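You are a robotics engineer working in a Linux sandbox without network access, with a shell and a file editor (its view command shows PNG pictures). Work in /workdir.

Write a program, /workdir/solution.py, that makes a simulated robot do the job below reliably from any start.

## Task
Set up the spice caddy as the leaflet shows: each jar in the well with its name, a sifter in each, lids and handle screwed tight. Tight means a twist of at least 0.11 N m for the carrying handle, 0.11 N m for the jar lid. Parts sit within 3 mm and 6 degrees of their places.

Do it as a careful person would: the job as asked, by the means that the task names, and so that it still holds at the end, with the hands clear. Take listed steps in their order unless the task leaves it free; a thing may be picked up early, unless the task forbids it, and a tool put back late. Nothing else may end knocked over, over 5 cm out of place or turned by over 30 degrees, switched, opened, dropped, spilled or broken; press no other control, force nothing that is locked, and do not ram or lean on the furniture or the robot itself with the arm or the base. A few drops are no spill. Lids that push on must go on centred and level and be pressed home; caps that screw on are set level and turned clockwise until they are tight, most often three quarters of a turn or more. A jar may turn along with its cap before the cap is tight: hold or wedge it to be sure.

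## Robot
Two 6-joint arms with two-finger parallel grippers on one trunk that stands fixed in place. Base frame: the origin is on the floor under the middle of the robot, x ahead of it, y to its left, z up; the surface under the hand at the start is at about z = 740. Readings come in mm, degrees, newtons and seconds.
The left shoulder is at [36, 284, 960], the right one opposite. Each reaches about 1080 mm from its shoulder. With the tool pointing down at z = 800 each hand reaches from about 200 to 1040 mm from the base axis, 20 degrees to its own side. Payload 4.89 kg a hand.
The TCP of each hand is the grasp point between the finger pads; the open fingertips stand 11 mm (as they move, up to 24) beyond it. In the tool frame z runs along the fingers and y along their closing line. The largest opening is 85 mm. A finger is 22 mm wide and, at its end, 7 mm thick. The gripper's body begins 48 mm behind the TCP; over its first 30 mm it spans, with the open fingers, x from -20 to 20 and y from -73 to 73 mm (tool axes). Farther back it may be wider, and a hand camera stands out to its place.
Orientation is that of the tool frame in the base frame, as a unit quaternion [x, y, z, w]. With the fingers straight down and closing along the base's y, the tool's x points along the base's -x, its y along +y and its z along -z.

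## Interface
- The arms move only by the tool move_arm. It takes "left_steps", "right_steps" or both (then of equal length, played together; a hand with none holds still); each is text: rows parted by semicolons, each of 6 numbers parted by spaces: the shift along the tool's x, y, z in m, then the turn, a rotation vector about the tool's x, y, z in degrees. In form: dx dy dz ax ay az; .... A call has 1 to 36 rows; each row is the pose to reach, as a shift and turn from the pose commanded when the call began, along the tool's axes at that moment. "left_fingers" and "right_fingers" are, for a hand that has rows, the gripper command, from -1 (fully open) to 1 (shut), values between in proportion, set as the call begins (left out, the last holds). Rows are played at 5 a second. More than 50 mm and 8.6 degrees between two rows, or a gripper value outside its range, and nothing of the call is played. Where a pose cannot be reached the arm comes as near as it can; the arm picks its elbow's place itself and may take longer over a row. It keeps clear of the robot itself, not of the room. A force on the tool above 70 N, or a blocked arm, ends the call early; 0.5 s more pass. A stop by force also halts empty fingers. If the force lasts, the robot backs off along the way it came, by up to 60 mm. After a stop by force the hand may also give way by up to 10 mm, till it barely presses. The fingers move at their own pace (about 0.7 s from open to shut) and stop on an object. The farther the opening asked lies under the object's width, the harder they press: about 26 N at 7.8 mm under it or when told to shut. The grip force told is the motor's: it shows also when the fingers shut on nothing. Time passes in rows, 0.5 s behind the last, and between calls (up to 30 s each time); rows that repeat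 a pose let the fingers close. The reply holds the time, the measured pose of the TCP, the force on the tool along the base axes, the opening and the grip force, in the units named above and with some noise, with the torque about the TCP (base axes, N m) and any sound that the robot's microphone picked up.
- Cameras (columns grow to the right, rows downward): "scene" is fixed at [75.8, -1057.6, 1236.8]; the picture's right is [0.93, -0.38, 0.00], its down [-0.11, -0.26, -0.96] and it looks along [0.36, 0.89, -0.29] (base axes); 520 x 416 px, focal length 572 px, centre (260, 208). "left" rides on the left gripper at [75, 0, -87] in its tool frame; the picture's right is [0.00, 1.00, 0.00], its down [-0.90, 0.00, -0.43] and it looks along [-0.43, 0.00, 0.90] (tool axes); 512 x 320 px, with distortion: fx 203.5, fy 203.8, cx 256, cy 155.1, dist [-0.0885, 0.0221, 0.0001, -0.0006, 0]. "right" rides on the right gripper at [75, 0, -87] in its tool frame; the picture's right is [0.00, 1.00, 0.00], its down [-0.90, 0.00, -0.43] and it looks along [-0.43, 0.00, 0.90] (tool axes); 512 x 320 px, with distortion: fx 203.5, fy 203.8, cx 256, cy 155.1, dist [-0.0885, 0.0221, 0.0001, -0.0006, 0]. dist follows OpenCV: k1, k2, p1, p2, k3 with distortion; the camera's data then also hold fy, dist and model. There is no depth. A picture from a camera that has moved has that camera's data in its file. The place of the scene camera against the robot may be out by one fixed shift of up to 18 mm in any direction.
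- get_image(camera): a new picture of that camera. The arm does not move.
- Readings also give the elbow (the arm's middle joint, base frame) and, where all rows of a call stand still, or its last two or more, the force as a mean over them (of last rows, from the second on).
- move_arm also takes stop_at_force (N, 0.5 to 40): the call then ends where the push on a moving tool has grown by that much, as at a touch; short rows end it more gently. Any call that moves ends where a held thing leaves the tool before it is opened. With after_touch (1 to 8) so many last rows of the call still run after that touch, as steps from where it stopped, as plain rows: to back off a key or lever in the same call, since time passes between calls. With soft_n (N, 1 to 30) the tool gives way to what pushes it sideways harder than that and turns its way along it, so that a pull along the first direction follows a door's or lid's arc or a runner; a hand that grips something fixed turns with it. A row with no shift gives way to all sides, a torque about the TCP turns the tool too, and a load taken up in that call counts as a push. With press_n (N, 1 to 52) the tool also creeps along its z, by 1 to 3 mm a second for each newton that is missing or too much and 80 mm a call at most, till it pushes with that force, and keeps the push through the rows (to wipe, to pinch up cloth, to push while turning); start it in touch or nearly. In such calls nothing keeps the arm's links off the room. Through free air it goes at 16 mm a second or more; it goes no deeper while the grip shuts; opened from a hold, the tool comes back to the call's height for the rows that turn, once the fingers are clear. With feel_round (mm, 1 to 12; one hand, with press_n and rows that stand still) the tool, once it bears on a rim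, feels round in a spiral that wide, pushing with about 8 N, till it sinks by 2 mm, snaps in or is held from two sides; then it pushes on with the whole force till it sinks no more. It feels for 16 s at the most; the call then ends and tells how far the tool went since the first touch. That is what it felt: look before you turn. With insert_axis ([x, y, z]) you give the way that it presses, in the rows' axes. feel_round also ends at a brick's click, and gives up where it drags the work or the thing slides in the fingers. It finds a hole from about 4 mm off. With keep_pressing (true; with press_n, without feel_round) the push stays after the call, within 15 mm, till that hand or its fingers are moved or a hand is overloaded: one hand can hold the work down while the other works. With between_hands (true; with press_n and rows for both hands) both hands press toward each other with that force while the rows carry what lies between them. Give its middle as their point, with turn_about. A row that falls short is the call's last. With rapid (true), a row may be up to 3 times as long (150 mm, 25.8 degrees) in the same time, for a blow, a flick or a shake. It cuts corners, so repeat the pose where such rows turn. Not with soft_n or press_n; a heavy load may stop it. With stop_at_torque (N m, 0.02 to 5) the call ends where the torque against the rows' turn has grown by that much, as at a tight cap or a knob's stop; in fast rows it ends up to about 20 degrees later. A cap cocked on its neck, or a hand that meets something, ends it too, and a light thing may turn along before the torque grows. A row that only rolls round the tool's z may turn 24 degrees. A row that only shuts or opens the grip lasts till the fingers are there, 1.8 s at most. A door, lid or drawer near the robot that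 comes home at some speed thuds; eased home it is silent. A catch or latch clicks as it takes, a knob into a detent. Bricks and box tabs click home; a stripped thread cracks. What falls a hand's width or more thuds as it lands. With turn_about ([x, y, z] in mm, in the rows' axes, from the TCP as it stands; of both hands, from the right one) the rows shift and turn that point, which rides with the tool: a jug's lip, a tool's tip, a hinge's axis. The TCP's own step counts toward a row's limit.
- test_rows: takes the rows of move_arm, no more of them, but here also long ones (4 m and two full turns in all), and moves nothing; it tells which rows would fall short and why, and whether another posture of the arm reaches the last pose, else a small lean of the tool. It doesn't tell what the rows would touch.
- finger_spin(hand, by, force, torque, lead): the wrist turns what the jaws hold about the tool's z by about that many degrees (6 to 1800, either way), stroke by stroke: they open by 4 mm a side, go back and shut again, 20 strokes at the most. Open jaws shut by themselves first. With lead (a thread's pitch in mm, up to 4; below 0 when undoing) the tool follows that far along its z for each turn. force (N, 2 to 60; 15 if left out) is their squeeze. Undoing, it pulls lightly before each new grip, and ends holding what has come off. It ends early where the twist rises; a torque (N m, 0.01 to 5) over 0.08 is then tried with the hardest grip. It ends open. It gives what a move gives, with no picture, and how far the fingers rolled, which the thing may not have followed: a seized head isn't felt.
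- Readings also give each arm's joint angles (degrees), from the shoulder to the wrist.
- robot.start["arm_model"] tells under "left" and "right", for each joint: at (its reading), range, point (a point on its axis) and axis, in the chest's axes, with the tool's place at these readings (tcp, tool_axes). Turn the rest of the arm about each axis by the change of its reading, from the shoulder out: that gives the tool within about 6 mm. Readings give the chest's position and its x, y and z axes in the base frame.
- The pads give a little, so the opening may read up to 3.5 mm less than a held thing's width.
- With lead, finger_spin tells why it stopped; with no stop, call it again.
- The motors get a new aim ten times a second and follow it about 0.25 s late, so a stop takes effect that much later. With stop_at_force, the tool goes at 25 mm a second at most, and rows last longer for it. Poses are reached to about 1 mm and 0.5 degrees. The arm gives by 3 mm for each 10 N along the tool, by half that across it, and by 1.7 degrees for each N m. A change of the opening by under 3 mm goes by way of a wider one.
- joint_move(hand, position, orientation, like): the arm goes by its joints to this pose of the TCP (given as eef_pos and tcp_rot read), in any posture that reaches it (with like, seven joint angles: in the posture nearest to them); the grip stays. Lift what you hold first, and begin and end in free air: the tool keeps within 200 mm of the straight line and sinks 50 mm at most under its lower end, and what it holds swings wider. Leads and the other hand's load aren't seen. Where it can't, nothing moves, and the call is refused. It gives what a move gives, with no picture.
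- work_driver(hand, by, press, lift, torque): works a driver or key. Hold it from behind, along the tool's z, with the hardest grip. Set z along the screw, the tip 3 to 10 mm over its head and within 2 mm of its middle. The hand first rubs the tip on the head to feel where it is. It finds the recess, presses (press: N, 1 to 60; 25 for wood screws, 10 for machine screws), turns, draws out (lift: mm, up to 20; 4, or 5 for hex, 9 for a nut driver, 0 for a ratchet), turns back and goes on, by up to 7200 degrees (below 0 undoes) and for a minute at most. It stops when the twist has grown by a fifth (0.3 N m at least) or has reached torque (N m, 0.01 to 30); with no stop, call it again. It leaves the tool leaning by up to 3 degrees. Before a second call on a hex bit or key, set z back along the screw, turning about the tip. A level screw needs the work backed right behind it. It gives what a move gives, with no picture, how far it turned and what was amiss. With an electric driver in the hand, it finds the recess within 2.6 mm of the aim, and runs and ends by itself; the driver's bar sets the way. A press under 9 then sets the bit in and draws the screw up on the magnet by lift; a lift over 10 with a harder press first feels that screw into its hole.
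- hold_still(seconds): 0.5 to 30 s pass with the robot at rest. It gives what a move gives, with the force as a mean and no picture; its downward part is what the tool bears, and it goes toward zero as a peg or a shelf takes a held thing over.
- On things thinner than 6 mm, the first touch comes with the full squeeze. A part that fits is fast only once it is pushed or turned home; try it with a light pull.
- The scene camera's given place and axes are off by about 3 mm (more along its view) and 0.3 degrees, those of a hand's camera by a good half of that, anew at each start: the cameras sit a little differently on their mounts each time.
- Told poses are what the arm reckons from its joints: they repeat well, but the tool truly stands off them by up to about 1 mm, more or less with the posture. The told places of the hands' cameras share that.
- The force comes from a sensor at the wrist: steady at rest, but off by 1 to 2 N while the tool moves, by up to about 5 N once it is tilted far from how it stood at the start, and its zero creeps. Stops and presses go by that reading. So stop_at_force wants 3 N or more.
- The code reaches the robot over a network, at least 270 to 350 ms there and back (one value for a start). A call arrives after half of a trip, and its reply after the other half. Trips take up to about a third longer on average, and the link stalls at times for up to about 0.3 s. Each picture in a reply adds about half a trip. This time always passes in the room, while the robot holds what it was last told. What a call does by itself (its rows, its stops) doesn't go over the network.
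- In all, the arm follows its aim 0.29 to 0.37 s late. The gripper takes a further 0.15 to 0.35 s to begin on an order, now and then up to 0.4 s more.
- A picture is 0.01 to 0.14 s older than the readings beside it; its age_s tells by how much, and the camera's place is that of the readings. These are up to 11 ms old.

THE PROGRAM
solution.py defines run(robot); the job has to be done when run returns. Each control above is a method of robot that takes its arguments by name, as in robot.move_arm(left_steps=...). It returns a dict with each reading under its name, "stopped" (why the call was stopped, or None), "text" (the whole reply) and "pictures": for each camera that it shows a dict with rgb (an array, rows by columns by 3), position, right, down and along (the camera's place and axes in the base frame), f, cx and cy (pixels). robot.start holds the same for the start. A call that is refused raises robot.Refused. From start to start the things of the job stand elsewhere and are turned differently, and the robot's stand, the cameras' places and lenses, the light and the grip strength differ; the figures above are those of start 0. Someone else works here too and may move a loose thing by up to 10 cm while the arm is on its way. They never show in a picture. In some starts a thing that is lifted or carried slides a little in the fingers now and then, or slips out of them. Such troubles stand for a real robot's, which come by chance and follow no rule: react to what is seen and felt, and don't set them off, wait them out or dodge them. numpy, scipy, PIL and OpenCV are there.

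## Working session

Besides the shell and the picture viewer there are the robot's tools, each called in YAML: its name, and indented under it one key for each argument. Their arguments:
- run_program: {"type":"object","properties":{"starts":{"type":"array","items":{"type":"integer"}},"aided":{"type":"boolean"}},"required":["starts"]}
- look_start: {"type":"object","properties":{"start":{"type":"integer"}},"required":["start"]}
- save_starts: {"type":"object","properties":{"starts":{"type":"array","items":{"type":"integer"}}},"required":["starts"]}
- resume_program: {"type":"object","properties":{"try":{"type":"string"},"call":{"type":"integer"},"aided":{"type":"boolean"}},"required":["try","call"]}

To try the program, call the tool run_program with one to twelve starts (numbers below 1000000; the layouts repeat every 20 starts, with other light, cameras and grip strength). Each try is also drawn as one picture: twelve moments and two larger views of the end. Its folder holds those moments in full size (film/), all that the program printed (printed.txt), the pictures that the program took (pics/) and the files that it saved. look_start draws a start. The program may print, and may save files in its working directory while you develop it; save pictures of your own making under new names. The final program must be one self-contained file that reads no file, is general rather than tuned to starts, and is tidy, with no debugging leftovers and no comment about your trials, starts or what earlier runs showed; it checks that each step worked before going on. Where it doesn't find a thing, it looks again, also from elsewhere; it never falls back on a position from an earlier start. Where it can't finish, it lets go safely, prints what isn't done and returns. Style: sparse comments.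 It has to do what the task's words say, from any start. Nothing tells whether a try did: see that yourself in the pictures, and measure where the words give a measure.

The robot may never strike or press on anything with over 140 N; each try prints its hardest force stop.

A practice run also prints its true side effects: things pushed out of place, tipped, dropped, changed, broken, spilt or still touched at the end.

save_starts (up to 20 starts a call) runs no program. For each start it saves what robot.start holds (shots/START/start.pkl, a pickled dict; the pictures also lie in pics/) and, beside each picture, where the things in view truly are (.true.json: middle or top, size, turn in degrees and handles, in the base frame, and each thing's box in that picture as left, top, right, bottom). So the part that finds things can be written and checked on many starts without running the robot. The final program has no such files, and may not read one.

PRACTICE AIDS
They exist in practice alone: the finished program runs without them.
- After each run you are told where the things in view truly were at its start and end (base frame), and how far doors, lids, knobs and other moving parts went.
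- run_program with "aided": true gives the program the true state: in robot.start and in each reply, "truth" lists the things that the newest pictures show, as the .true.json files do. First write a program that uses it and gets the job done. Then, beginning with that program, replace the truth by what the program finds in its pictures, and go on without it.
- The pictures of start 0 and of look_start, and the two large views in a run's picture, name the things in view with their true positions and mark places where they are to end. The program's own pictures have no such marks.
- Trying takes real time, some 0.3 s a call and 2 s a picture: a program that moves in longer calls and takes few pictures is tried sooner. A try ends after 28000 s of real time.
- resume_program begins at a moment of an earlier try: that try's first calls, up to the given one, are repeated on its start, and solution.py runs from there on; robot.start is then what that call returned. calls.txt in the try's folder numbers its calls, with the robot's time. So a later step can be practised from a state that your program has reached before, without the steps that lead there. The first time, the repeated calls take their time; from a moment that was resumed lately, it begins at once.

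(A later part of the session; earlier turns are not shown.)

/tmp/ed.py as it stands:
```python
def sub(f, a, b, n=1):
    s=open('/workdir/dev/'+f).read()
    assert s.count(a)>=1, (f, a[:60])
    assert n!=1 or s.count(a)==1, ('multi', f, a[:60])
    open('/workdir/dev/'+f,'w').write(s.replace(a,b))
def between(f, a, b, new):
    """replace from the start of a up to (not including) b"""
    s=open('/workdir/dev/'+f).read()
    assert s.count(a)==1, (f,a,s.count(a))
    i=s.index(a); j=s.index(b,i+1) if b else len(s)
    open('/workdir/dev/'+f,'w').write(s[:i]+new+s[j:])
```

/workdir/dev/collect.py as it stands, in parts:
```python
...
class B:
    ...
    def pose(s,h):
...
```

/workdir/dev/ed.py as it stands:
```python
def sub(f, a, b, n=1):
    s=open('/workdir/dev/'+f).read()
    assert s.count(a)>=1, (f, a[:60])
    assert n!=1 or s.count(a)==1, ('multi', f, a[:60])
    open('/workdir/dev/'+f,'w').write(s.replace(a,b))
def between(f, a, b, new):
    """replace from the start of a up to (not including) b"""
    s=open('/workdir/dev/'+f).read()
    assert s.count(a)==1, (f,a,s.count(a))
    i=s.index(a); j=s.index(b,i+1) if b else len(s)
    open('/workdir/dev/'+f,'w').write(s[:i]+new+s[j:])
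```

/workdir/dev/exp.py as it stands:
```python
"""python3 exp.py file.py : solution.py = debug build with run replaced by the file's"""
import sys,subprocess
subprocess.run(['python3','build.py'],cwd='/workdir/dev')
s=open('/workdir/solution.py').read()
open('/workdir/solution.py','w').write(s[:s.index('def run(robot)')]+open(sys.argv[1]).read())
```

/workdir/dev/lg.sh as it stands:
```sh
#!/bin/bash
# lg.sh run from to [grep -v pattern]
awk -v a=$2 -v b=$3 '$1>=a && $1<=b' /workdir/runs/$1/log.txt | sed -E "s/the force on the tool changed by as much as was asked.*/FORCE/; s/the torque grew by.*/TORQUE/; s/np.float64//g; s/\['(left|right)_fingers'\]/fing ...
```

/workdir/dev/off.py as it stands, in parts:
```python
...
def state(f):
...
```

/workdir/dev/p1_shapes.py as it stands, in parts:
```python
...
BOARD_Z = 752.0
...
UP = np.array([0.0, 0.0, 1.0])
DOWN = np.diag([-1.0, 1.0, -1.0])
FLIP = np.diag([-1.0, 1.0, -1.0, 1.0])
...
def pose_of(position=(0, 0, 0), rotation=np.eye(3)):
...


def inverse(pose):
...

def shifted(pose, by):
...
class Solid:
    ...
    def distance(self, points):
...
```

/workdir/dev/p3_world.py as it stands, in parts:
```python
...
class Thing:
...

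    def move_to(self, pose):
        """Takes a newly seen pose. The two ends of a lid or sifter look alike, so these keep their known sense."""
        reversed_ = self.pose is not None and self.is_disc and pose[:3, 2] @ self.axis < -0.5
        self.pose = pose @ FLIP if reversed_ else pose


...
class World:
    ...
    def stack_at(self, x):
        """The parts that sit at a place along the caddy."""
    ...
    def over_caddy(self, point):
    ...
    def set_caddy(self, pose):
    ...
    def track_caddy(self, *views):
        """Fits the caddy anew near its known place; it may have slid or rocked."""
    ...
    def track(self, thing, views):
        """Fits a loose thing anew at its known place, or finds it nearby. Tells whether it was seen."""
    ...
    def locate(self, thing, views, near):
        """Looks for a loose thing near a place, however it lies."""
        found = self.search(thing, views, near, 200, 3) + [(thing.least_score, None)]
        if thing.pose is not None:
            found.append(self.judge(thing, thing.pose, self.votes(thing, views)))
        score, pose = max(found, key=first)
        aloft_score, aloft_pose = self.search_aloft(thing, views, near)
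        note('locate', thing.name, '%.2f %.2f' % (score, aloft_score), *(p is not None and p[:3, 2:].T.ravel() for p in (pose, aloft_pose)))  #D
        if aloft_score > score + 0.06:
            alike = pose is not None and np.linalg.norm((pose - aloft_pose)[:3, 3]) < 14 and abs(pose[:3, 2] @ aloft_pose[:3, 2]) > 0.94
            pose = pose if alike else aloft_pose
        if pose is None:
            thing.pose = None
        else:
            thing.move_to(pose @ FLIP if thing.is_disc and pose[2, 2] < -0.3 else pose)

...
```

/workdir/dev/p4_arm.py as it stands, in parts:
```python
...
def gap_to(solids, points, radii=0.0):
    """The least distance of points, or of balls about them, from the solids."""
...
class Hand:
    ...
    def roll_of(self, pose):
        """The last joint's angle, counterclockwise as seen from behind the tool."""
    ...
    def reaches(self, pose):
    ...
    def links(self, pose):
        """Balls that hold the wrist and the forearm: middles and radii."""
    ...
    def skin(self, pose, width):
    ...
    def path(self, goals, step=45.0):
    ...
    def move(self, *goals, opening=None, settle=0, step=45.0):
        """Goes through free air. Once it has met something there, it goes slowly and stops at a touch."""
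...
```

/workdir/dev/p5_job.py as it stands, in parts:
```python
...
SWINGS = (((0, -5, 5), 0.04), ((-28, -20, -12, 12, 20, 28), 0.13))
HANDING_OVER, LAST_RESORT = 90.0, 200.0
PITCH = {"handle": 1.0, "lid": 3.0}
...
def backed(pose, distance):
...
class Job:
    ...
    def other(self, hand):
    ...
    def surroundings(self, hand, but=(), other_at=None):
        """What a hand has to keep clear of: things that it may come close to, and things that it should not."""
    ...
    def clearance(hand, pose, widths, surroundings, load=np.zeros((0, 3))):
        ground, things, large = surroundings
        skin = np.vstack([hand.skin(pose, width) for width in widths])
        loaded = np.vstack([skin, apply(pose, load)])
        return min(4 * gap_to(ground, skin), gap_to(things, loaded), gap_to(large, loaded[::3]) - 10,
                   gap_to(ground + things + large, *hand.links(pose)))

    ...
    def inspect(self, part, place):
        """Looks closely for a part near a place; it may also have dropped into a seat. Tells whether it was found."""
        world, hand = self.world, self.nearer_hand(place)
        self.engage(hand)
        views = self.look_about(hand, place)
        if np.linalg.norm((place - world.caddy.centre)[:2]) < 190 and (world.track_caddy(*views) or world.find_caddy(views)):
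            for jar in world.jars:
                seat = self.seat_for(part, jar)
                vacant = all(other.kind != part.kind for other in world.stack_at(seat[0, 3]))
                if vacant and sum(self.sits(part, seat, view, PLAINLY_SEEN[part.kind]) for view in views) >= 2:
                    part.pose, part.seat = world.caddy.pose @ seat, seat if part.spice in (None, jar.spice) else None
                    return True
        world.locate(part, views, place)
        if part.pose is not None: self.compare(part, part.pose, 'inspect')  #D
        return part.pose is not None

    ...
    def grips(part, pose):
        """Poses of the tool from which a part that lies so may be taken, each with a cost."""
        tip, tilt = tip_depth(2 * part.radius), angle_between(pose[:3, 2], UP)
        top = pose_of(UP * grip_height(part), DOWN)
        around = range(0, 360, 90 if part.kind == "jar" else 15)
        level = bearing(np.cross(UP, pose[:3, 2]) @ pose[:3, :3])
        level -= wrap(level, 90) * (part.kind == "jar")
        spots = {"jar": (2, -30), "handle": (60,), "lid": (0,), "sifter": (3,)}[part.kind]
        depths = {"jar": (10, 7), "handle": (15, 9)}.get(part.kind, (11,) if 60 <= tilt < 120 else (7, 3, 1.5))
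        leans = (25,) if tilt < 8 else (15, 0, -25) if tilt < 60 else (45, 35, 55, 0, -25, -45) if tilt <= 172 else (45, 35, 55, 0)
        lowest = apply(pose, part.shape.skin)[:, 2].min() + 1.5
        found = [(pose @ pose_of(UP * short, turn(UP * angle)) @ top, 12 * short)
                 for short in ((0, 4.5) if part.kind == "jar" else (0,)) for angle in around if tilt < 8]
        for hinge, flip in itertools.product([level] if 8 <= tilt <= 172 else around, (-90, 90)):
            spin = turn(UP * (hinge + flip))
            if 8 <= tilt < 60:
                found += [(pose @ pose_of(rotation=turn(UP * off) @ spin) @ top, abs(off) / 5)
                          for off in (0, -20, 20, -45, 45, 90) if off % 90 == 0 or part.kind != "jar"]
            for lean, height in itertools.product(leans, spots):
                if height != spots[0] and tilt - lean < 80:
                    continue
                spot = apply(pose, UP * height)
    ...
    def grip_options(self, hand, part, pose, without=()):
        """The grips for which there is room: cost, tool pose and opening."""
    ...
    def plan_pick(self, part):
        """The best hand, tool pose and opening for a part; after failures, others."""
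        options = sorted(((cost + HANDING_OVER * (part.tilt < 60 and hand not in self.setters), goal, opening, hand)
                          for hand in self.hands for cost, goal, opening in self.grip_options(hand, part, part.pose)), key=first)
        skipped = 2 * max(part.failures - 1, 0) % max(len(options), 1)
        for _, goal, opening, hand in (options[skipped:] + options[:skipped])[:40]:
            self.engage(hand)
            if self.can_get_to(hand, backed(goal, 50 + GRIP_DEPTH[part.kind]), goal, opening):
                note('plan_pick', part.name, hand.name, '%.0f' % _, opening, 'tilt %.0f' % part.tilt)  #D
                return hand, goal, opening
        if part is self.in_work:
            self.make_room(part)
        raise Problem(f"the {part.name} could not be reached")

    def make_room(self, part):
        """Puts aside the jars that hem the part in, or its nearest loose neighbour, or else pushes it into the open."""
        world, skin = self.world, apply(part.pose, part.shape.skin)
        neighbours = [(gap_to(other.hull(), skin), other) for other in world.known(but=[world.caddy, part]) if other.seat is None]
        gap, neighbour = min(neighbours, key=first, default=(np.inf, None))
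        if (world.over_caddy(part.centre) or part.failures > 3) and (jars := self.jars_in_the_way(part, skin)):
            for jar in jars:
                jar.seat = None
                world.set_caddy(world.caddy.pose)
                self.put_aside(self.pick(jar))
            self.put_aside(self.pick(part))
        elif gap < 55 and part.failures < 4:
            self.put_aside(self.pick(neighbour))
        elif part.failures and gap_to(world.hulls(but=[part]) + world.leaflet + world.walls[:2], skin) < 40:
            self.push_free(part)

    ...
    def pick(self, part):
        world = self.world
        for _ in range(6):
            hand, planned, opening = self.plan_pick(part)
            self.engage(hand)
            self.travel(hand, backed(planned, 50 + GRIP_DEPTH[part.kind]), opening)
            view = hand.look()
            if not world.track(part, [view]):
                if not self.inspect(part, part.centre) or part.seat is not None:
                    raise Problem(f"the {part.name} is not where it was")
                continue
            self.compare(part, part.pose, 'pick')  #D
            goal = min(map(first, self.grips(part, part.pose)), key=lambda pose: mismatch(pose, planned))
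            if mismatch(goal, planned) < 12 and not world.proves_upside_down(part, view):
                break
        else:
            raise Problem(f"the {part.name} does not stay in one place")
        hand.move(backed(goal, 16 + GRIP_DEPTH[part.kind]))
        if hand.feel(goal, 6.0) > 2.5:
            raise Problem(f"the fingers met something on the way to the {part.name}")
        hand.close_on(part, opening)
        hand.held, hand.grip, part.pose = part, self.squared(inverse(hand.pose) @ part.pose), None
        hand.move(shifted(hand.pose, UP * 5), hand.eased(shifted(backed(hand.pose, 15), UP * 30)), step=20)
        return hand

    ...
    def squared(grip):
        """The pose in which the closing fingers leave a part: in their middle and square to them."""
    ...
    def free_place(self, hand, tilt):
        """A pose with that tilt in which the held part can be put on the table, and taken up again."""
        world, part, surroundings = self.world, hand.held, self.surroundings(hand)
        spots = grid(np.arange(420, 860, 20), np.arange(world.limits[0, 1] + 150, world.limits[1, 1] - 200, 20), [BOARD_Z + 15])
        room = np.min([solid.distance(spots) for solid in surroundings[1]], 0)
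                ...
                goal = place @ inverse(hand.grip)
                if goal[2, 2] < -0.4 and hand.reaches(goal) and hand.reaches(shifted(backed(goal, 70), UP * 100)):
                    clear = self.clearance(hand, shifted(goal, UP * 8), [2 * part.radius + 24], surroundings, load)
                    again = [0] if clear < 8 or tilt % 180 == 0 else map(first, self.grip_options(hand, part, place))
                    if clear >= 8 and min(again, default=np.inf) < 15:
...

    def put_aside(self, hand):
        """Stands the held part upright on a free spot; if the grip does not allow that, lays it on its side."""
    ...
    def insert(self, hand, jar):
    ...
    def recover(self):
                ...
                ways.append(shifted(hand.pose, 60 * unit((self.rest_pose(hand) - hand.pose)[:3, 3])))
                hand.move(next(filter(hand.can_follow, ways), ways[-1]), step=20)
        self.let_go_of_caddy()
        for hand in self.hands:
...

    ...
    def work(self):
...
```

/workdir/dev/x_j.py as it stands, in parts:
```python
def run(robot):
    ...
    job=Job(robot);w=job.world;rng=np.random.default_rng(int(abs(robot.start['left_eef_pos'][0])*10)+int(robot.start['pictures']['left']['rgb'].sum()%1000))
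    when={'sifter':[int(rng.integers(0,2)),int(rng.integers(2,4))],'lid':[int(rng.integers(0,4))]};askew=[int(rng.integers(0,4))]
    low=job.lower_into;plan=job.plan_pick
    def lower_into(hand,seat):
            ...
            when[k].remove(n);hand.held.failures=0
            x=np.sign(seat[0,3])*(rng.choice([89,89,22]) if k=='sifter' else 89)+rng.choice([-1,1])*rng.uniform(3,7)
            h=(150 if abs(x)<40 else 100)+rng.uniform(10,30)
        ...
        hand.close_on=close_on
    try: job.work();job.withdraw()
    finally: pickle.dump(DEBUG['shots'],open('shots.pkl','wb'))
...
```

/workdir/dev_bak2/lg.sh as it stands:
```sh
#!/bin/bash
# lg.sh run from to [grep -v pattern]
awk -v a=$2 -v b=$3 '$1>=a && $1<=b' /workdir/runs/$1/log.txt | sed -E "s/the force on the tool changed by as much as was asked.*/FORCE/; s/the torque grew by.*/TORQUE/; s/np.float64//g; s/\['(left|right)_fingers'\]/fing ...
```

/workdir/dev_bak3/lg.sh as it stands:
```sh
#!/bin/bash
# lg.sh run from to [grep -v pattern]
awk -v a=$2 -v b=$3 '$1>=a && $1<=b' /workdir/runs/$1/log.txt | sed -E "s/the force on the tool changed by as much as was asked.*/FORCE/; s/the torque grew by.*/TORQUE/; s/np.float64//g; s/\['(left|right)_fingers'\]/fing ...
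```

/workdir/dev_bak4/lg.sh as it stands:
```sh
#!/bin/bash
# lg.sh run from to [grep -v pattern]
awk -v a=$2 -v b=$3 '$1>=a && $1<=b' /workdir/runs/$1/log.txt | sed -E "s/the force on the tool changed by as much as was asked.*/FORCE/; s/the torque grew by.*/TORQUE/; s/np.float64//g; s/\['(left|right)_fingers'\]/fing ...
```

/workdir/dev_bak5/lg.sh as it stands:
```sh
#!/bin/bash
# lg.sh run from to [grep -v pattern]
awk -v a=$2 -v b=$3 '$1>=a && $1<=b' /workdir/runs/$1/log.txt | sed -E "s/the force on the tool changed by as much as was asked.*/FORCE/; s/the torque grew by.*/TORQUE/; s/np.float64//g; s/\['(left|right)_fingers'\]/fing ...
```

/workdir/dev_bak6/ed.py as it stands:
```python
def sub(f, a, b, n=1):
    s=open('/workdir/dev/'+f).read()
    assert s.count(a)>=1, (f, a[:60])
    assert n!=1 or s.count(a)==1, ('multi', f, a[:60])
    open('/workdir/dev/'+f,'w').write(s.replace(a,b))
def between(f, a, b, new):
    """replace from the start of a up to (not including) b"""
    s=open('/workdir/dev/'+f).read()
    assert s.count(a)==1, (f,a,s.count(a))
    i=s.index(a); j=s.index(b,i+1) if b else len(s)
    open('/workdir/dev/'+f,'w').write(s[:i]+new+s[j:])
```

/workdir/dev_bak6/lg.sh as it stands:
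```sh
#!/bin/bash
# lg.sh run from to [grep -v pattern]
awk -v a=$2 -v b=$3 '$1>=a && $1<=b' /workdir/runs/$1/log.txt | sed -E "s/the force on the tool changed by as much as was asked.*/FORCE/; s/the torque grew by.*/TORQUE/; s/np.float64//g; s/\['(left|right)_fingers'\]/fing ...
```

View /workdir/runs/029_start17/film.png

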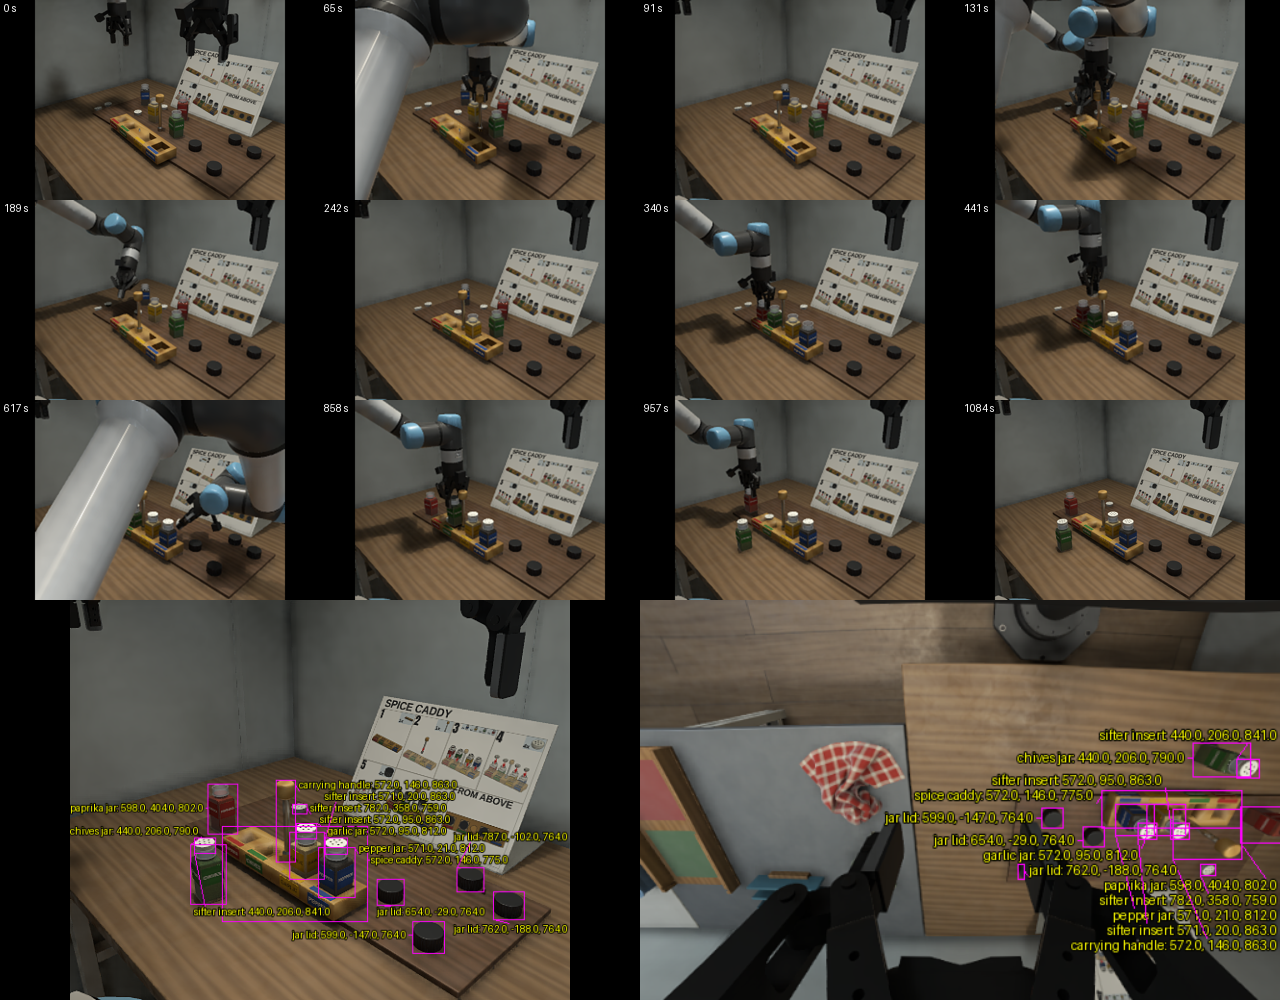

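```bash
cd /workdir; X="seated| pic |track_caddy"; dev/lg.sh 029_start17 897 1090 "$X" 200 | grep -v "jar" | head -60; grep -n "left" runs/029_start17/calls.txt | tail -22 | cut -c1-160
```

```text
 906 left fing [572.5 199.3 937.8] F [-0.1 -0.3 0.7] Tz 0.000 w 70.0 0.1 
 911 left force [572.8 198.6 859.0] F [0.0 0.0 0.5] Tz 0.000 w 70.0 0.1 
 914 left fing [572.7 198.6 859.1] F [0.3 -0.2 0.6] Tz 0.000 w 44.0 32.0 
 928 left force [439.7 204.5 837.3] F [0.1 -0.3 1.0] Tz 0.000 w 44.0 31.9 ["9 : FORCE
 930 left fing [439.7 204.5 837.3] F [-0.2 -0.6 0.6] Tz 0.000 w 68.0 0.0 
 937 left fing [572.9 272.3 933.3] F [0.1 0.0 0.3] Tz -0.010 w 70.0 0.1 
 941 left force [573.5 273.7 854.2] F [0.0 0.1 0.8] Tz -0.010 w 70.0 0.1 
 944 left fing [573.5 273.5 853.5] F [-0.5 -0.2 0.3] Tz 0.000 w 44.0 31.9 
 959 left force [599.3 403.6 843.6] F [-0.1 -0.4 0.8] Tz 0.010 w 44.0 31.6 ["9 : FORCE
 961 left fing [599.3 403.6 843.6] F [-0.3 -0.6 0.4] Tz 0.000 w 68.0 0.0 
 962 plan_pick sifter left 143 61.0 tilt 163
 970 left fing [557.9 281.4 859.9] F [-0.6 -4.5 2.6] Tz 0.280 w 61.2 0.0 
 970 track sifter [-1.0 5.2 -0.0] -0.01
 970 search sifter [14.4 8.4 -42.2] -0.00
 976 left fing [519.1 238.9 1029.1] F [0.2 -0.4 0.0] Tz -0.020 w 85.0 0.1 
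 978 left fing [599.3 309.8 1030.4] F [-0.2 -0.1 0.5] Tz -0.020 w 85.0 0.1 
 981 left fing [598.8 168.4 1029.5] F [0.1 -0.1 0.2] Tz -0.010 w 85.0 0.0 
 981 locate sifter 0.10 0.54 False [-0.0 0.1 1.0 585.8 251.2 794.4]
 981 TRUE inspect sifter [584.0, 252.0, 795.0] err [1.8 -0.8 -0.6] tilt 175.2/0 yaw -179.8/111
 981 plan_pick sifter left 67 61.0 tilt 175
 1008 left fing [630.0 229.0 853.0] F [-0.5 -1.7 -0.1] Tz -0.220 w 61.2 0.0 
 1008 track sifter [-3.5 1.7 0.0] 0.25
 1008 TRUE pick sifter [584.0, 252.0, 795.0] err [-1.6 1.0 -0.6] tilt 175.2/0 yaw 180.0/111
 1012 left force [590.7 249.0 813.8] F [-0.4 -1.3 -0.6] Tz -0.190 w 61.2 0.0 
 1014 left fing [590.6 249.5 814.1] F [-0.1 -1.3 0.1] Tz -0.190 w 35.2 31.7 
 1017 grip sifter [2.2 -0.1 -6.5] [0.0 1.7 0.0] ['0.25', '0.53', '0.50']
 1017 TRUE held sifter [593.0, 247.0, 836.0] err [1.2 -0.4 5.6] tilt 176.9/0 yaw 150.0/111
 1035 grip sifter [-2.9 -0.0 -0.2] [-0.0 -0.0 -0.0] ['0.19', '0.19', '0.18']
 1035 TRUE held sifter [763.0, 379.0, 805.0] err [-1.6 3.8 2.3] tilt 79.9/97 yaw -58.3/23
 1042 left force [752.6 396.5 774.9] F [-0.8 -4.4 2.8] Tz 0.340 w 35.2 31.9 ["16 : FORCE
 1042 put_aside sifter [760.0 384.0 769.1] [0.5 -0.9 0.2] left 7.1
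 1043 left fing [752.6 396.5 774.9] F [-0.9 -5.1 2.7] Tz 0.370 w 59.2 0.0 
 1045 SETBACK the sifter could not be reached
 1047 left [] [704.6 477.2 848.7] F [-1.0 -5.1 2.2] Tz 0.370 w 59.2 0.0 ['the left forearm leant on something, up to 5 N']
 1048 left fing [705.0 476.9 862.3] F [-0.8 -5.2 2.7] Tz 0.350 w 85.0 0.0 ['the left forearm leant on something, up to 24 N', 'stops so far: 1', '3 : the arm was blocked; the commanded pose is now the
 1048 SETBACK the left arm was stopped (3 : the arm was blocked; the commanded pose is now the measured one)
 1051 left force [698.3 464.0 866.0] F [-0.5 -4.9 2.2] Tz 0.310 w 85.0 0.0 ['the left forearm leant on something, up to 65 N', 'hardest press of base, trunk or arm so far: 64 N', 'stops so far: 2', '2
 1051 SETBACK the left arm was stopped (2 : the arm was blocked (forearm on something outside); the commanded pose is now the measured one)
 1054 left force [684.5 476.4 881.3] F [-0.5 -4.9 2.2] Tz 0.300 w 85.0 0.0 ['the left forearm leant on something, up to 77 N', 'hardest press of base, trunk or arm so far: 72 N', 'stops so far: 3', '3
 1054 SETBACK the left arm was stopped (3 : the arm was blocked (forearm on something outside); the commanded pose is now the measured one)
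 1055 left force [680.4 474.8 882.7] F [-0.1 -6.2 2.4] Tz 0.310 w 85.0 0.1 ['the left forearm leant on something, up to 73 N', 'hardest press of base, trunk or arm so far: 72 N', 'stops so far: 4', '1
 1055 SETBACK the left arm was stopped (1 : the arm was blocked (forearm on something outside); the commanded pose is now the measured one)
 1058 left force [674.6 462.5 885.1] F [-1.4 -5.2 2.6] Tz 0.390 w 85.0 0.0 ['the left forearm leant on something, up to 80 N', 'hardest press of base, trunk or arm so far: 74 N', 'stops so far: 5', '2
 1058 SETBACK the left arm was stopped (2 : the arm was blocked (forearm on something outside); the commanded pose is now the measured one)
 1061 left force [663.5 473.3 898.6] F [-0.8 -5.1 2.3] Tz 0.320 w 85.0 0.0 ['the left forearm leant on something, up to 69 N', 'hardest press of base, trunk or arm so far: 74 N', 'stops so far: 6', '3
 1061 SETBACK the left arm was stopped (3 : the arm was blocked (forearm on something outside); the commanded pose is now the measured one)
 1062 left force [659.7 471.8 899.4] F [-0.6 -5.1 2.4] Tz 0.290 w 85.0 0.1 ['the left forearm leant on something, up to 67 N', 'hardest press of base, trunk or arm so far: 74 N', 'stops so far: 7', '1
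 1062 SETBACK the left arm was stopped (1 : the arm was blocked (forearm on something outside); the commanded pose is now the measured one)
 1065 left force [654.9 458.8 899.6] F [-1.3 -4.9 2.2] Tz 0.350 w 85.0 0.0 ['the left forearm leant on something, up to 72 N', 'hardest press of base, trunk or arm so far: 74 N', 'stops so far: 8', '1
 1065 SETBACK the left arm was stopped (1 : the arm was blocked (forearm on something outside); the commanded pose is now the measured one)
 1084 left force [358.9 369.5 1199.7] F [0.3 -0.3 0.2] Tz -0.030 w 85.0 0.1 ['hardest press of base, trunk or arm so far: 74 N', 'stops so far: 8']
```

```bash
cd /workdir/dev; ls ../runs/029_start17/*.pkl; cat > /tmp/t.py <<'EOF'
import sys; sys.path.insert(0,"/workdir/dev")
from off import *
import glob
for f in sorted(glob.glob('/workdir/runs/029_start17/state10*.pkl')):
    j=state(f);h=j.hands[0];w=j.world
    m,r=h.links(h.pose);d=w.walls[0].distance(m)-r
    print(f[-12:],h.pose[:3,3],h.pose[:3,2],'roll %.0f'%h.roll_of(h.pose),w.limits[1],'wall gap %.1f'%d.min(),d.argmin(),len(d),'clear %.1f'%j.clearance(h,h.pose,[85],j.surroundings(h)))
EOF
python3 /tmp/t.py; grep -n "left" ../runs/029_start17/calls.txt | head -3;  tail -30 ../runs/029_start17/calls.txt | cut -c1-100
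```

```text
../runs/029_start17/shots.pkl
../runs/029_start17/state1044.pkl
../runs/029_start17/state1048.pkl
../runs/029_start17/state1050.pkl
../runs/029_start17/state1053.pkl
../runs/029_start17/state1055.pkl
../runs/029_start17/state1058.pkl
../runs/029_start17/state1060.pkl
../runs/029_start17/state1062.pkl
../runs/029_start17/state1065.pkl
../runs/029_start17/state370.pkl
../runs/029_start17/state697.pkl
../runs/029_start17/state817.pkl
tate1044.pkl [725.38 444.19 818.68] [ 0.39 -0.68 -0.62] roll -92 [1078.00  730.00] wall gap -7.7 18 20 clear -7.7
tate1048.pkl [705.68 477.13 862.86] [ 0.39 -0.68 -0.62] roll -98 [1078.00  730.00] wall gap -29.9 18 20 clear -29.9
tate1050.pkl [698.98 464.23 866.56] [ 0.38 -0.69 -0.62] roll -98 [1078.00  730.00] wall gap -20.8 18 20 clear -20.8
tate1053.pkl [685.18 476.63 881.86] [ 0.37 -0.69 -0.62] roll -101 [1078.00  730.00] wall gap -30.3 18 20 clear -30.3
tate1055.pkl [681.08 475.03 883.26] [ 0.36 -0.70 -0.62] roll -102 [1078.00  730.00] wall gap -30.0 18 20 clear -30.0
tate1058.pkl [675.28 462.73 885.66] [ 0.35 -0.70 -0.62] roll -102 [1078.00  730.00] wall gap -21.3 18 20 clear -21.3
tate1060.pkl [664.18 473.53 899.16] [ 0.34 -0.71 -0.62] roll -105 [1078.00  730.00] wall gap -29.8 18 20 clear -29.8
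tate1062.pkl [660.38 472.03 899.96] [ 0.33 -0.71 -0.62] roll -106 [1078.00  730.00] wall gap -29.9 18 20 clear -29.9
tate1065.pkl [655.58 459.03 900.16] [ 0.32 -0.72 -0.62] roll -105 [1078.00  730.00] wall gap -20.5 18 20 clear -20.5
423 1012.0 s move_arm
424 1014.2 s move_arm
425 1015.8 s move_arm
426 1017.2 s move_arm
427 1017.5 s get_image
428 1029.1 s test_rows
429 1035.0 s move_arm
430 1035.4 s get_image
431 1037.5 s move_arm
432 1041.5 s move_arm
433 1043.1 s move_arm
434 1044.7 s move_arm
435 1045.0 s test_rows
436 1046.7 s move_arm
437 1048.0 s move_arm
438 1048.3 s test_rows
439 1050.8 s move_arm
440 1051.1 s test_rows
441 1053.5 s move_arm
442 1053.9 s test_rows
443 1055.4 s move_arm
444 1055.7 s test_rows
445 1058.2 s move_arm
446 1058.5 s test_rows
447 1060.7 s move_arm
448 1061.0 s test_rows
449 1062.5 s move_arm
450 1062.8 s test_rows
451 1065.0 s move_arm
452 1083.9 s move_arm
```

```bash
cd /workdir/dev; X="seated| pic |track_caddy|fing \["; grep -n "FLIP" p*.py; awk '/INJECT/{print}' ../runs/029_start10/log.txt; ./lg.sh 029_start10 690 900 "$X" 170 | head -30; ls ../runs/029_start10/*.pkl
```

```text
p1_shapes.py:20:FLIP = np.diag([-1.0, 1.0, -1.0, 1.0])
p3_world.py:40:        self.pose = pose @ FLIP if reversed_ else pose
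p3_world.py:404:            thing.move_to(pose @ FLIP if thing.is_disc and pose[2, 2] < -0.3 else pose)
p3_world.py:413:            part.pose = part.pose @ FLIP
  521 INJECT drop sifter -28.373332677692364 171.2279139528245
  663 INJECT drop sifter -25.379037308252965 168.15441777805412
 709 find_caddy [626.0 -25.9 787.9] 0.66 8566
 709 found [('caddy', [626, -26, 788], 0), ('sifter', [692, 557, 747], 0), ('lid', [652, -399, 759], 22), ('lid', [841, -354, 759], 19), ('lid', [521, -343, 752], 0), ('l
 709 STEP put a sifter in the paprika jar
 709 SETBACK the sifter could not be reached
 709 STEP put a sifter in the paprika jar
 737 locate sifter 0.51 0.54 [-0.0 -0.0 1.0 692.6 557.3 747.0] [-0.1 -0.5 0.8 693.1 560.9 744.5]
 737 TRUE inspect sifter [690.0, 558.0, 747.0] err [2.6 -0.7 -0.0] tilt 0.0/0 yaw -0.0/55
 737 STEP put a sifter in the paprika jar
 737 SETBACK the sifter could not be reached
 737 STEP put a sifter in the paprika jar
 737 STEP put a sifter in the paprika jar
 766 find_caddy [625.9 -26.0 787.8] 0.65 8407
 766 found [('caddy', [626, -26, 788], 0), ('sifter', [692, 557, 747], 0), ('lid', [651, -399, 759], 22), ('lid', [841, -354, 759], 19), ('lid', [521, -342, 752], 0), ('l
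 766 STEP put a sifter in the paprika jar
 766 SETBACK the sifter could not be reached
 766 STEP put a sifter in the paprika jar
 796 locate sifter 0.47 0.50 [-0.0 -0.0 1.0 691.9 557.2 747.0] [-0.1 -0.0 1.0 692.4 557.3 747.1]
 796 TRUE inspect sifter [690.0, 558.0, 747.0] err [1.9 -0.8 -0.0] tilt 0.0/0 yaw 0.0/55
 796 STEP put a sifter in the paprika jar
 796 SETBACK the sifter could not be reached
 796 STEP put a sifter in the paprika jar
 813 locate sifter 0.48 0.49 [-0.0 -0.0 1.0 692.4 557.3 747.0] [-0.0 -0.0 1.0 692.9 558.1 745.7]
 813 TRUE inspect sifter [690.0, 558.0, 747.0] err [2.4 -0.7 -0.0] tilt 0.0/0 yaw -0.0/55
 813 STEP put a sifter in the paprika jar
 813 SETBACK the sifter could not be reached
 813 STEP put a sifter in the paprika jar
 813 STEP put a sifter in the paprika jar
 845 find_caddy [625.9 -26.0 787.9] 0.66 8358
 845 found [('caddy', [626, -26, 788], 0), ('sifter', [692, 557, 747], 0), ('lid', [652, -399, 759], 22), ('lid', [841, -354, 759], 19), ('lid', [521, -342, 752], 0), ('l
 845 STEP put a sifter in the paprika jar
../runs/029_start10/shots.pkl
../runs/029_start10/state525.pkl
../runs/029_start10/state668.pkl
../runs/029_start10/state708.pkl
../runs/029_start10/state736.pkl
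../runs/029_start10/state765.pkl
../runs/029_start10/state795.pkl
../runs/029_start10/state813.pkl
../runs/029_start10/state845.pkl
```

```bash
cd /workdir/dev; X="seated| pic |track_caddy|fing \["; awk '/INJECT|SETBACK/{print}' ../runs/029_start9/log.txt | head -6;  awk '/INJECT|SETBACK/{print}' ../runs/029_start15/log.txt | head -8; awk '/INJECT|SETBACK/{print}' ../runs/029_start12/log.txt
```

```text
  320 SETBACK the chives jar slipped out of the fingers
  498 SETBACK the pepper jar slipped out of the fingers
  801 INJECT drop sifter 83.64217697051342 110.3319967726525
  807 SETBACK the sifter slipped out of the fingers
  905 SETBACK the sifter was not gripped squarely
 1046 SETBACK the garlic jar does not go in
  390 INJECT drop sifter -84.81880586243764 116.99317500366487
  395 SETBACK the sifter slipped out of the fingers
  530 SETBACK the sifter could not be reached
  804 INJECT drop sifter -26.75340148135685 179.16391738102615
  809 SETBACK the sifter slipped out of the fingers
  940 INJECT askew -15.93804076018039
  950 SETBACK the lid does not sit well in the fingers
 1209 INJECT drop lid -92.06216033951392 117.22554484465347
  443 INJECT drop sifter -15.269134440650276 178.45140128156777
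  448 SETBACK the sifter slipped out of the fingers
  727 INJECT drop sifter -82.64031189273629 115.91149785643867
  732 SETBACK the sifter slipped out of the fingers
  899 INJECT askew 17.111390639802824
  910 SETBACK the lid does not sit well in the fingers
 1199 INJECT drop lid -84.8949823416308 116.26604542229123
 1204 SETBACK the lid slipped out of the fingers
 1336 SETBACK the lid was not found
 1471 SETBACK the lid is not where it was
 1584 SETBACK the lid was not found
 1719 SETBACK the lid is not where it was
 1859 SETBACK the lid is not where it was
 1976 SETBACK the lid was not found
```

```bash
cd /workdir/dev; python3 - <<'EOF'
from ed import *
# wall margin grows with the distance from the TCP
sub('p5_job.py','''        return min(4 * gap_to(ground, skin), gap_to(things, loaded), gap_to(large, loaded[::3]) - 10,
''','''        margins = np.minimum(np.linalg.norm(loaded[::3] - pose[:3, 3], axis=1) / 10, 10)
        return min(4 * gap_to(ground, skin), gap_to(things, loaded), gap_to(large, loaded[::3], margins),
''')
sub('p5_job.py','''        leans = (25,) if tilt < 8 else (15, 0, -25) if tilt < 60 else (45, 35, 55, 0, -25, -45) if tilt <= 172 else (45, 35, 55, 0)
''','''        leans = next(leans for below, leans in LEANS.items() if tilt < below)
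''')
sub('p5_job.py','''HANDING_OVER, LAST_RESORT''','''# Leans of the tool for gripping a part whose tilt is below so many degrees.
LEANS = {8: (25, 45, 55), 60: (15, 0, -25), 172: (45, 35, 55, 0, -25, -45), 181: (45, 35, 55, 0)}
HANDING_OVER, LAST_RESORT''')
sub('p5_job.py','''8 <= tilt <= 172''','''8 <= tilt < 172''')
EOF
cat > /tmp/t.py <<'EOF'
import sys; sys.path.insert(0,"/workdir/dev")
from off import *
import time
j=state('/workdir/runs/029_start10/state736.pkl');w=j.world;print(w.limits)
p=[p for p in w.sifters if p.seat is None][0];print(p.centre)
for h in j.hands:
    t0=time.time();o=j.grip_options(h,p,p.pose);print(h.name,len(o),time.time()-t0,[(round(c),g[:3,2]) for c,g,_ in o][:5])
    S=j.surroundings(h,but=[p]);r=[]
    for g,c in j.grips(p,p.pose):
        if h.reaches(g):
            sk=np.vstack([h.skin(g,x) for x in (35,47)]);r.append((round(j.clearance(h,g,(35,47),S),1),g[:3,2].round(2).tolist(),round(gap_to(S[0],sk),1),round(gap_to(S[2],sk),1),round(gap_to(S[2],*h.links(g)),1)))
    print(*sorted(r)[-5:],sep='\n')
EOF
python3 /tmp/t.py
```

```text
[[ 282.00 -638.00]
 [1082.00  578.00]]
[692.56 557.32 746.97]
left 2 0.16746068000793457 [(187, array([ 0.00,  0.71, -0.71])), (204, array([ 0.00,  0.71, -0.71]))]
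(np.float64(2.4), [0.0, 0.71, -0.71], np.float64(7.0), np.float64(5.1), np.float64(16.4))
(np.float64(2.4), [0.0, 0.71, -0.71], np.float64(8.5), np.float64(5.1), np.float64(16.4))
(np.float64(5.5), [0.0, 0.82, -0.57], np.float64(3.0), np.float64(8.1), np.float64(41.9))
(np.float64(5.5), [0.0, 0.82, -0.57], np.float64(7.0), np.float64(8.1), np.float64(41.9))
(np.float64(5.5), [0.0, 0.82, -0.57], np.float64(8.5), np.float64(8.1), np.float64(41.9))
right 0 0.0892786979675293 []
```

```bash
cd /workdir/dev; python3 - <<'EOF'
from ed import *
# B: seated jars are picked by the caddy's pose
sub('p5_job.py','''            for jar in jars:
                jar.seat = None
                world.set_caddy(world.caddy.pose)
                self.put_aside(self.pick(jar))
            self.put_aside(self.pick(part))
''','''            for thing in (*jars, part):
                self.put_aside(self.pick(thing))
''')
sub('p5_job.py','''            if not world.track(part, [view]):
                if not self.inspect''','''            if not (world.track(part, [view]) if part.seat is None else world.track_caddy(view)):
                if not self.inspect''')
sub('p5_job.py','''        hand.held, hand.grip, part.pose = part, self.squared(inverse(hand.pose) @ part.pose), None
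''','''        hand.held, hand.grip = part, self.squared(inverse(hand.pose) @ part.pose)
        part.pose = part.seat = None
        world.set_caddy(world.caddy.pose)
''')
sub('p5_job.py','''        options = sorted(((cost + HANDING_OVER * (part.tilt < 60 and hand not in self.setters), goal, opening, hand)
                          for hand in self.hands for cost, goal, opening in self.grip_options(hand, part, part.pose)), key=first)
''','''        stack = [] if part.seat is None else self.world.stack_at(part.seat[0, 3])
        options = [(cost + HANDING_OVER * (part.tilt < 60 and hand not in self.setters), goal, opening, hand)
                   for hand in self.hands for cost, goal, opening in self.grip_options(hand, part, part.pose, stack)]
        options.sort(key=first)
''')
# A
sub('p5_job.py','''                vacant = all(other.kind != part.kind for other in world.stack_at(seat[0, 3]))
                if vacant and''','''                kinds = [other.kind for other in world.stack_at(seat[0, 3]) if other is not part]
                vacant = part.kind not in kinds and ("jar" in kinds or not part.is_disc)
                if vacant and''')
# C
sub('p3_world.py','''    def move_to(self, pose):''','''    def turned_over(self, pose):
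        """The pose with the other end up. On the table the middle stays in place, higher up the rim."""
        return pose @ pose_of(UP * 6 * (self.kind == "sifter" and pose[2, 3] > BOARD_Z + 25), DOWN)

    def move_to(self, pose):''')
sub('p3_world.py','''self.pose = pose @ FLIP if reversed_ else pose''','''self.pose = self.turned_over(pose) if reversed_ else pose''')
sub('p3_world.py','''thing.move_to(pose @ FLIP if thing''','''thing.move_to(thing.turned_over(pose) if thing''')
sub('p3_world.py','''part.pose = part.pose @ FLIP''','''part.pose = part.turned_over(part.pose)''')
sub('p1_shapes.py','''FLIP = np.diag([-1.0, 1.0, -1.0, 1.0])
''','')
sub('p3_world.py','''            pose = pose if alike else aloft_pose
''','''            pose = pose if alike and not self.over_caddy(pose[:3, 3]) else aloft_pose
''')
# recover, free_place
sub('p5_job.py','''                hand.move(next(filter(hand.can_follow, ways), ways[-1]), step=20)
''','''                large = self.surroundings(hand, other_at=self.other(hand).pose)[2]
                ways.sort(key=lambda way: -min(self.clearance(hand, way, [hand.width], ([], [], large)), 5))
                hand.move(next(filter(hand.can_follow, ways), ways[0]), step=20)
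''')
sub('p5_job.py','''                    clear = self.clearance(hand, shifted(goal, UP * 8), [2 * part.radius + 24], surroundings, load)
''','''                    clear = min(self.clearance(hand, pose, [2 * part.radius + 24], surroundings, load)
                                for pose in (shifted(goal, UP * 8), backed(goal, 70)))
''')
EOF
grep -n "^DOWN" p1_shapes.py; X="seated| pic |track_caddy|fing \[|force"; ./lg.sh 029_start9 801 930 "$X" 170; echo;  ./lg.sh 029_start15 390 640 "$X" 170
```

```text
19:DOWN = np.diag([-1.0, 1.0, -1.0])
 801 INJECT drop sifter 83.64217697051342 110.3319967726525
 807 SETBACK the sifter slipped out of the fingers
 807 STEP put a sifter in the garlic jar
 817 locate sifter 0.10 0.34 False [-0.1 -0.3 1.0 587.6 63.4 805.1]
 817 TRUE inspect sifter [588.0, 58.0, 802.0] err [-0.4 5.4 3.1] tilt 16.0/53 yaw -55.3/-154
 817 STEP put a sifter in the garlic jar
 817 plan_pick garlic jar left 26 70.0 tilt 0
 837 track garlic jar [-0.6 -0.8 -0.0] 0.33
 837 TRUE pick garlic jar [597.0, 23.0, 812.0] err [0.4 -0.6 -1.4] tilt 0.2/0 yaw -86.8/93
 848 grip garlic jar [0.1 -0.0 -0.2] [0.0 0.3 -0.0] ['0.64', '0.64', '0.58']
 848 TRUE held garlic jar [597.0, 23.0, 857.0] err [0.5 -0.8 -2.0] tilt 0.3/0 yaw -86.7/93
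 854 grip garlic jar [0.1 -0.0 -0.1] [0.0 0.0 -0.0] ['0.61', '0.61', '0.58']
 854 TRUE held garlic jar [719.0, 53.0, 840.0] err [1.2 -0.4 -1.8] tilt 0.5/1 yaw -80.1/100
 860 put_aside garlic jar [720.0 52.0 802.0] [0.0 0.0 1.0] left 3.4
 864 plan_pick pepper jar left -59 70.0 tilt 0
 867 track pepper jar [-0.7 -1.9 0.0] 0.44
 867 TRUE pick pepper jar [594.0, 96.0, 812.0] err [-0.3 -0.7 -1.5] tilt 0.2/0 yaw 3.0/-87
 877 grip pepper jar [0.1 0.0 0.1] [0.0 0.1 -0.0] ['0.68', '0.68', '0.52']
 877 TRUE held pepper jar [593.0, 96.0, 857.0] err [0.9 -0.8 -1.4] tilt 0.3/0 yaw -87.0/-87
 883 grip pepper jar [-0.0 -0.0 0.0] [0.0 0.0 -0.0] ['0.65', '0.65', '0.65']
 883 TRUE held pepper jar [600.0, 233.0, 838.0] err [0.3 -1.2 -0.9] tilt 0.2/0 yaw -79.8/-80
 890 put_aside pepper jar [600.0 232.0 802.0] [0.0 0.0 1.0] left 4.0
 893 plan_pick sifter left -25 61.0 tilt 16
 897 track sifter [1.2 0.2 -0.0] 0.09
 897 TRUE pick sifter [588.0, 51.0, 795.0] err [0.8 12.7 10.1] tilt 16.0/0 yaw -54.1/-142
 897 side sifter 0.58
 905 SETBACK the sifter was not gripped squarely
 905 STEP put the garlic jar in its well
 917 locate sifter 0.26 0.59 [-0.1 -0.3 1.0 588.4 53.1 805.1] [-0.1 -0.0 1.0 590.1 51.4 793.2]
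 917 TRUE inspect sifter [588.0, 51.0, 795.0] err [0.4 2.1 10.1] tilt 16.0/0 yaw -53.6/-142
 917 STEP put the garlic jar in its well
 917 plan_pick garlic jar left -61 70.0 tilt 0
 930 track garlic jar [-0.1 0.4 -0.0] 0.18
 930 TRUE pick garlic jar [719.0, 52.0, 802.0] err [0.9 0.4 0.0] tilt 0.0/0 yaw -80.5/100

 390 INJECT drop sifter -84.81880586243764 116.99317500366487
 395 SETBACK the sifter slipped out of the fingers
 395 STEP put a sifter in the chives jar
 406 locate sifter 0.10 0.41 False [-0.1 0.2 1.0 633.3 136.4 801.1]
 406 TRUE inspect sifter [630.0, 134.0, 805.0] err [3.3 2.4 -3.9] tilt 15.0/117 yaw 103.4/-82
 406 STEP put a sifter in the chives jar
 406 plan_pick paprika jar left -58 70.0 tilt 4
 421 track paprika jar [-0.1 -0.6 -0.0] 0.44
 421 TRUE pick paprika jar [660.0, 159.0, 813.0] err [-0.8 0.4 2.6] tilt 4.0/4 yaw -28.7/-118
 431 grip paprika jar [-1.3 -0.0 0.7] [-0.0 -0.4 0.0] ['0.62', '0.65', '0.47']
 431 TRUE held paprika jar [659.0, 159.0, 858.0] err [-1.2 -0.5 1.3] tilt 4.0/4 yaw -118.6/-118
 438 grip paprika jar [-0.2 -0.0 0.4] [-0.0 0.0 0.0] ['0.64', '0.64', '0.51']
 438 TRUE held paprika jar [521.0, 185.0, 825.0] err [-1.4 -0.7 0.3] tilt 0.2/0 yaw -120.0/-120
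 444 put_aside paprika jar [520.0 184.0 790.0] [-0.0 0.0 1.0] left 6.0
 447 plan_pick sifter left -29 61.0 tilt 15
 450 track sifter [1.6 3.9 -0.0] 0.17
 450 search sifter [1.6 3.9 -0.0] 0.17
 450 TRUE pick sifter [636.0, 140.0, 795.0] err [-1.1 0.3 6.1] tilt 15.0/176 yaw 103.4/-104
 450 side sifter 0.01
 450 plan_pick chives jar left 27 70.0 tilt 4
 463 track chives jar [-1.2 0.3 -0.0] 0.16
 463 TRUE pick chives jar [625.0, 94.0, 811.0] err [-1.1 0.7 1.9] tilt 4.0/4 yaw -115.2/153
 474 grip chives jar [-0.5 0.0 0.4] [0.0 0.2 -0.0] ['0.49', '0.49', '0.48']
 474 TRUE held chives jar [624.0, 94.0, 856.0] err [-1.2 1.0 1.6] tilt 3.8/4 yaw 64.8/153
 482 grip chives jar [-0.2 -0.0 0.2] [-0.0 0.2 0.0] ['0.64', '0.64', '0.45']
 482 TRUE held chives jar [461.0, 83.0, 824.0] err [-0.6 1.0 0.6] tilt 0.1/0 yaw 59.7/148
 488 put_aside chives jar [460.0 84.0 790.0] [-0.0 0.0 1.0] left 6.1
 492 plan_pick sifter left 147 61.0 tilt 165
 500 track sifter [-1.7 1.5 -0.0] 0.37
 500 TRUE pick sifter [635.0, 140.0, 796.0] err [-1.4 2.3 5.1] tilt 165.0/174 yaw -78.4/-104
 510 grip sifter [-3.7 -0.1 7.5] [0.0 -7.9 0.0] ['0.37', '0.45', '0.44']
 510 TRUE held sifter [634.0, 139.0, 841.0] err [0.8 -0.8 -2.5] tilt 157.0/173 yaw 113.1/-104
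 522 grip sifter [0.1 -0.1 0.1] [0.0 -0.0 0.0] ['0.46', '0.50', '0.48']
 522 TRUE held sifter [720.0, 284.0, 796.0] err [0.3 0.4 -2.3] tilt 179.8/156 yaw 120.1/-100
 527 put_aside sifter [720.0 284.0 759.0] [-0.0 -0.0 -1.0] left 8.3
 530 SETBACK the sifter could not be reached
 530 STEP put the chives jar in its well
 540 locate sifter 0.60 0.64 [-0.0 -0.0 1.0 718.5 282.6 759.0] [-0.1 0.0 1.0 719.7 282.3 755.6]
 540 TRUE inspect sifter [719.0, 282.0, 759.0] err [-0.5 0.6 -0.0] tilt 180.0/180 yaw -180.0/-97
 540 STEP put the chives jar in its well
 540 plan_pick chives jar left -62 70.0 tilt 0
 554 track chives jar [1.3 -1.3 0.0] 0.26
 554 TRUE pick chives jar [461.0, 83.0, 790.0] err [0.3 -0.3 0.0] tilt 0.0/0 yaw 59.5/149
 563 plan_place chives jar clear 9.8
 569 TRUE hover caddy [603.0, 48.0, 773.0] err [-1.4 -0.7 3.1] tilt 5.7/6 yaw -117.6/-118
 569 grip chives jar [0.1 -0.0 -0.4] [-0.0 0.2 0.0] ['0.62', '0.63', '0.48']
 569 TRUE held chives jar [623.0, 95.0, 863.0] err [-1.2 -0.6 0.6] tilt 4.1/4 yaw -117.7/62
 569 plan_place chives jar clear 9.5
 577 rocked -1.0 0.7
 577 insert chives jar [-0.6 0.0 0.0] short -1.0
 581 STEP put the paprika jar in its well
 581 plan_pick paprika jar left -61 70.0 tilt 0
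 586 track paprika jar [0.7 -0.2 0.0] 0.21
 586 TRUE pick paprika jar [521.0, 184.0, 790.0] err [-0.3 -0.2 0.0] tilt 0.0/0 yaw -120.0/-120
 595 plan_place paprika jar clear 13.6
 598 TRUE hover caddy [603.0, 48.0, 773.0] err [-1.0 -0.2 1.8] tilt 5.7/6 yaw -117.5/-118
 598 grip paprika jar [0.1 -0.0 -0.3] [-0.0 0.4 -0.0] ['0.70', '0.70', '0.49']
 598 TRUE held paprika jar [651.0, 159.0, 868.0] err [-0.4 -0.2 0.7] tilt 5.5/6 yaw -27.9/-118
 598 plan_place paprika jar clear 13.5
 606 rocked -2.9 1.9
 606 insert paprika jar [-0.6 0.0 0.0] short -2.0
 610 STEP put a sifter in the chives jar
 610 plan_pick sifter left -62 61.0 tilt 0
 615 track sifter [0.1 -0.8 0.0] 0.46
 615 TRUE pick sifter [614.0, 364.0, 759.0] err [-0.0 0.4 0.0] tilt 0.0/0 yaw 0.0/123
 615 side sifter 1.01
 623 plan_place sifter clear 13.4
 628 TRUE hover caddy [603.0, 48.0, 773.0] err [-0.3 -0.8 2.1] tilt 4.3/4 yaw -117.3/-118
 628 grip sifter [-1.0 0.0 0.0] [-0.0 0.0 0.0] ['1.62']
 628 TRUE held sifter [619.0, 94.0, 915.0] err [-0.9 -1.4 0.0] tilt 4.1/4 yaw -97.3/10
 628 plan_place sifter clear 14.4
 634 rocked -2.0 1.5
 634 insert sifter [-0.6 0.0 0.0] short -1.5
 638 STEP put a sifter in the pepper jar
 638 plan_pick sifter left -27 61.0 tilt 35
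```

```bash
cd /workdir/dev; python3 - <<'EOF'
from ed import *
sub('p5_job.py','''            for thing in (*jars, part):
                self.put_aside(self.pick(thing))
''','''            for jar in jars:
                self.put_aside(self.pick(jar))
            place, part.pose = part.centre, None
            if self.inspect(part, place) and part.seat is None:
                self.put_aside(self.pick(part))
''')
s=open('x_j.py').read()
s=s.replace("rng.choice([89,89,22])","89").replace("when={'sifter':[int(rng.integers(0,2)),int(rng.integers(2,4))]","when={'sifter':[0,2,3]")
s=s.replace("    try: job.work()","    steps=job.open_steps;job.open_steps=lambda:(s for s in steps() if 'lid' not in s[0])\n    try: job.work()")
open('x_j2.py','w').write(s)
EOF
python3 exp.py x_j2.py
```

```text
2191 lines
```

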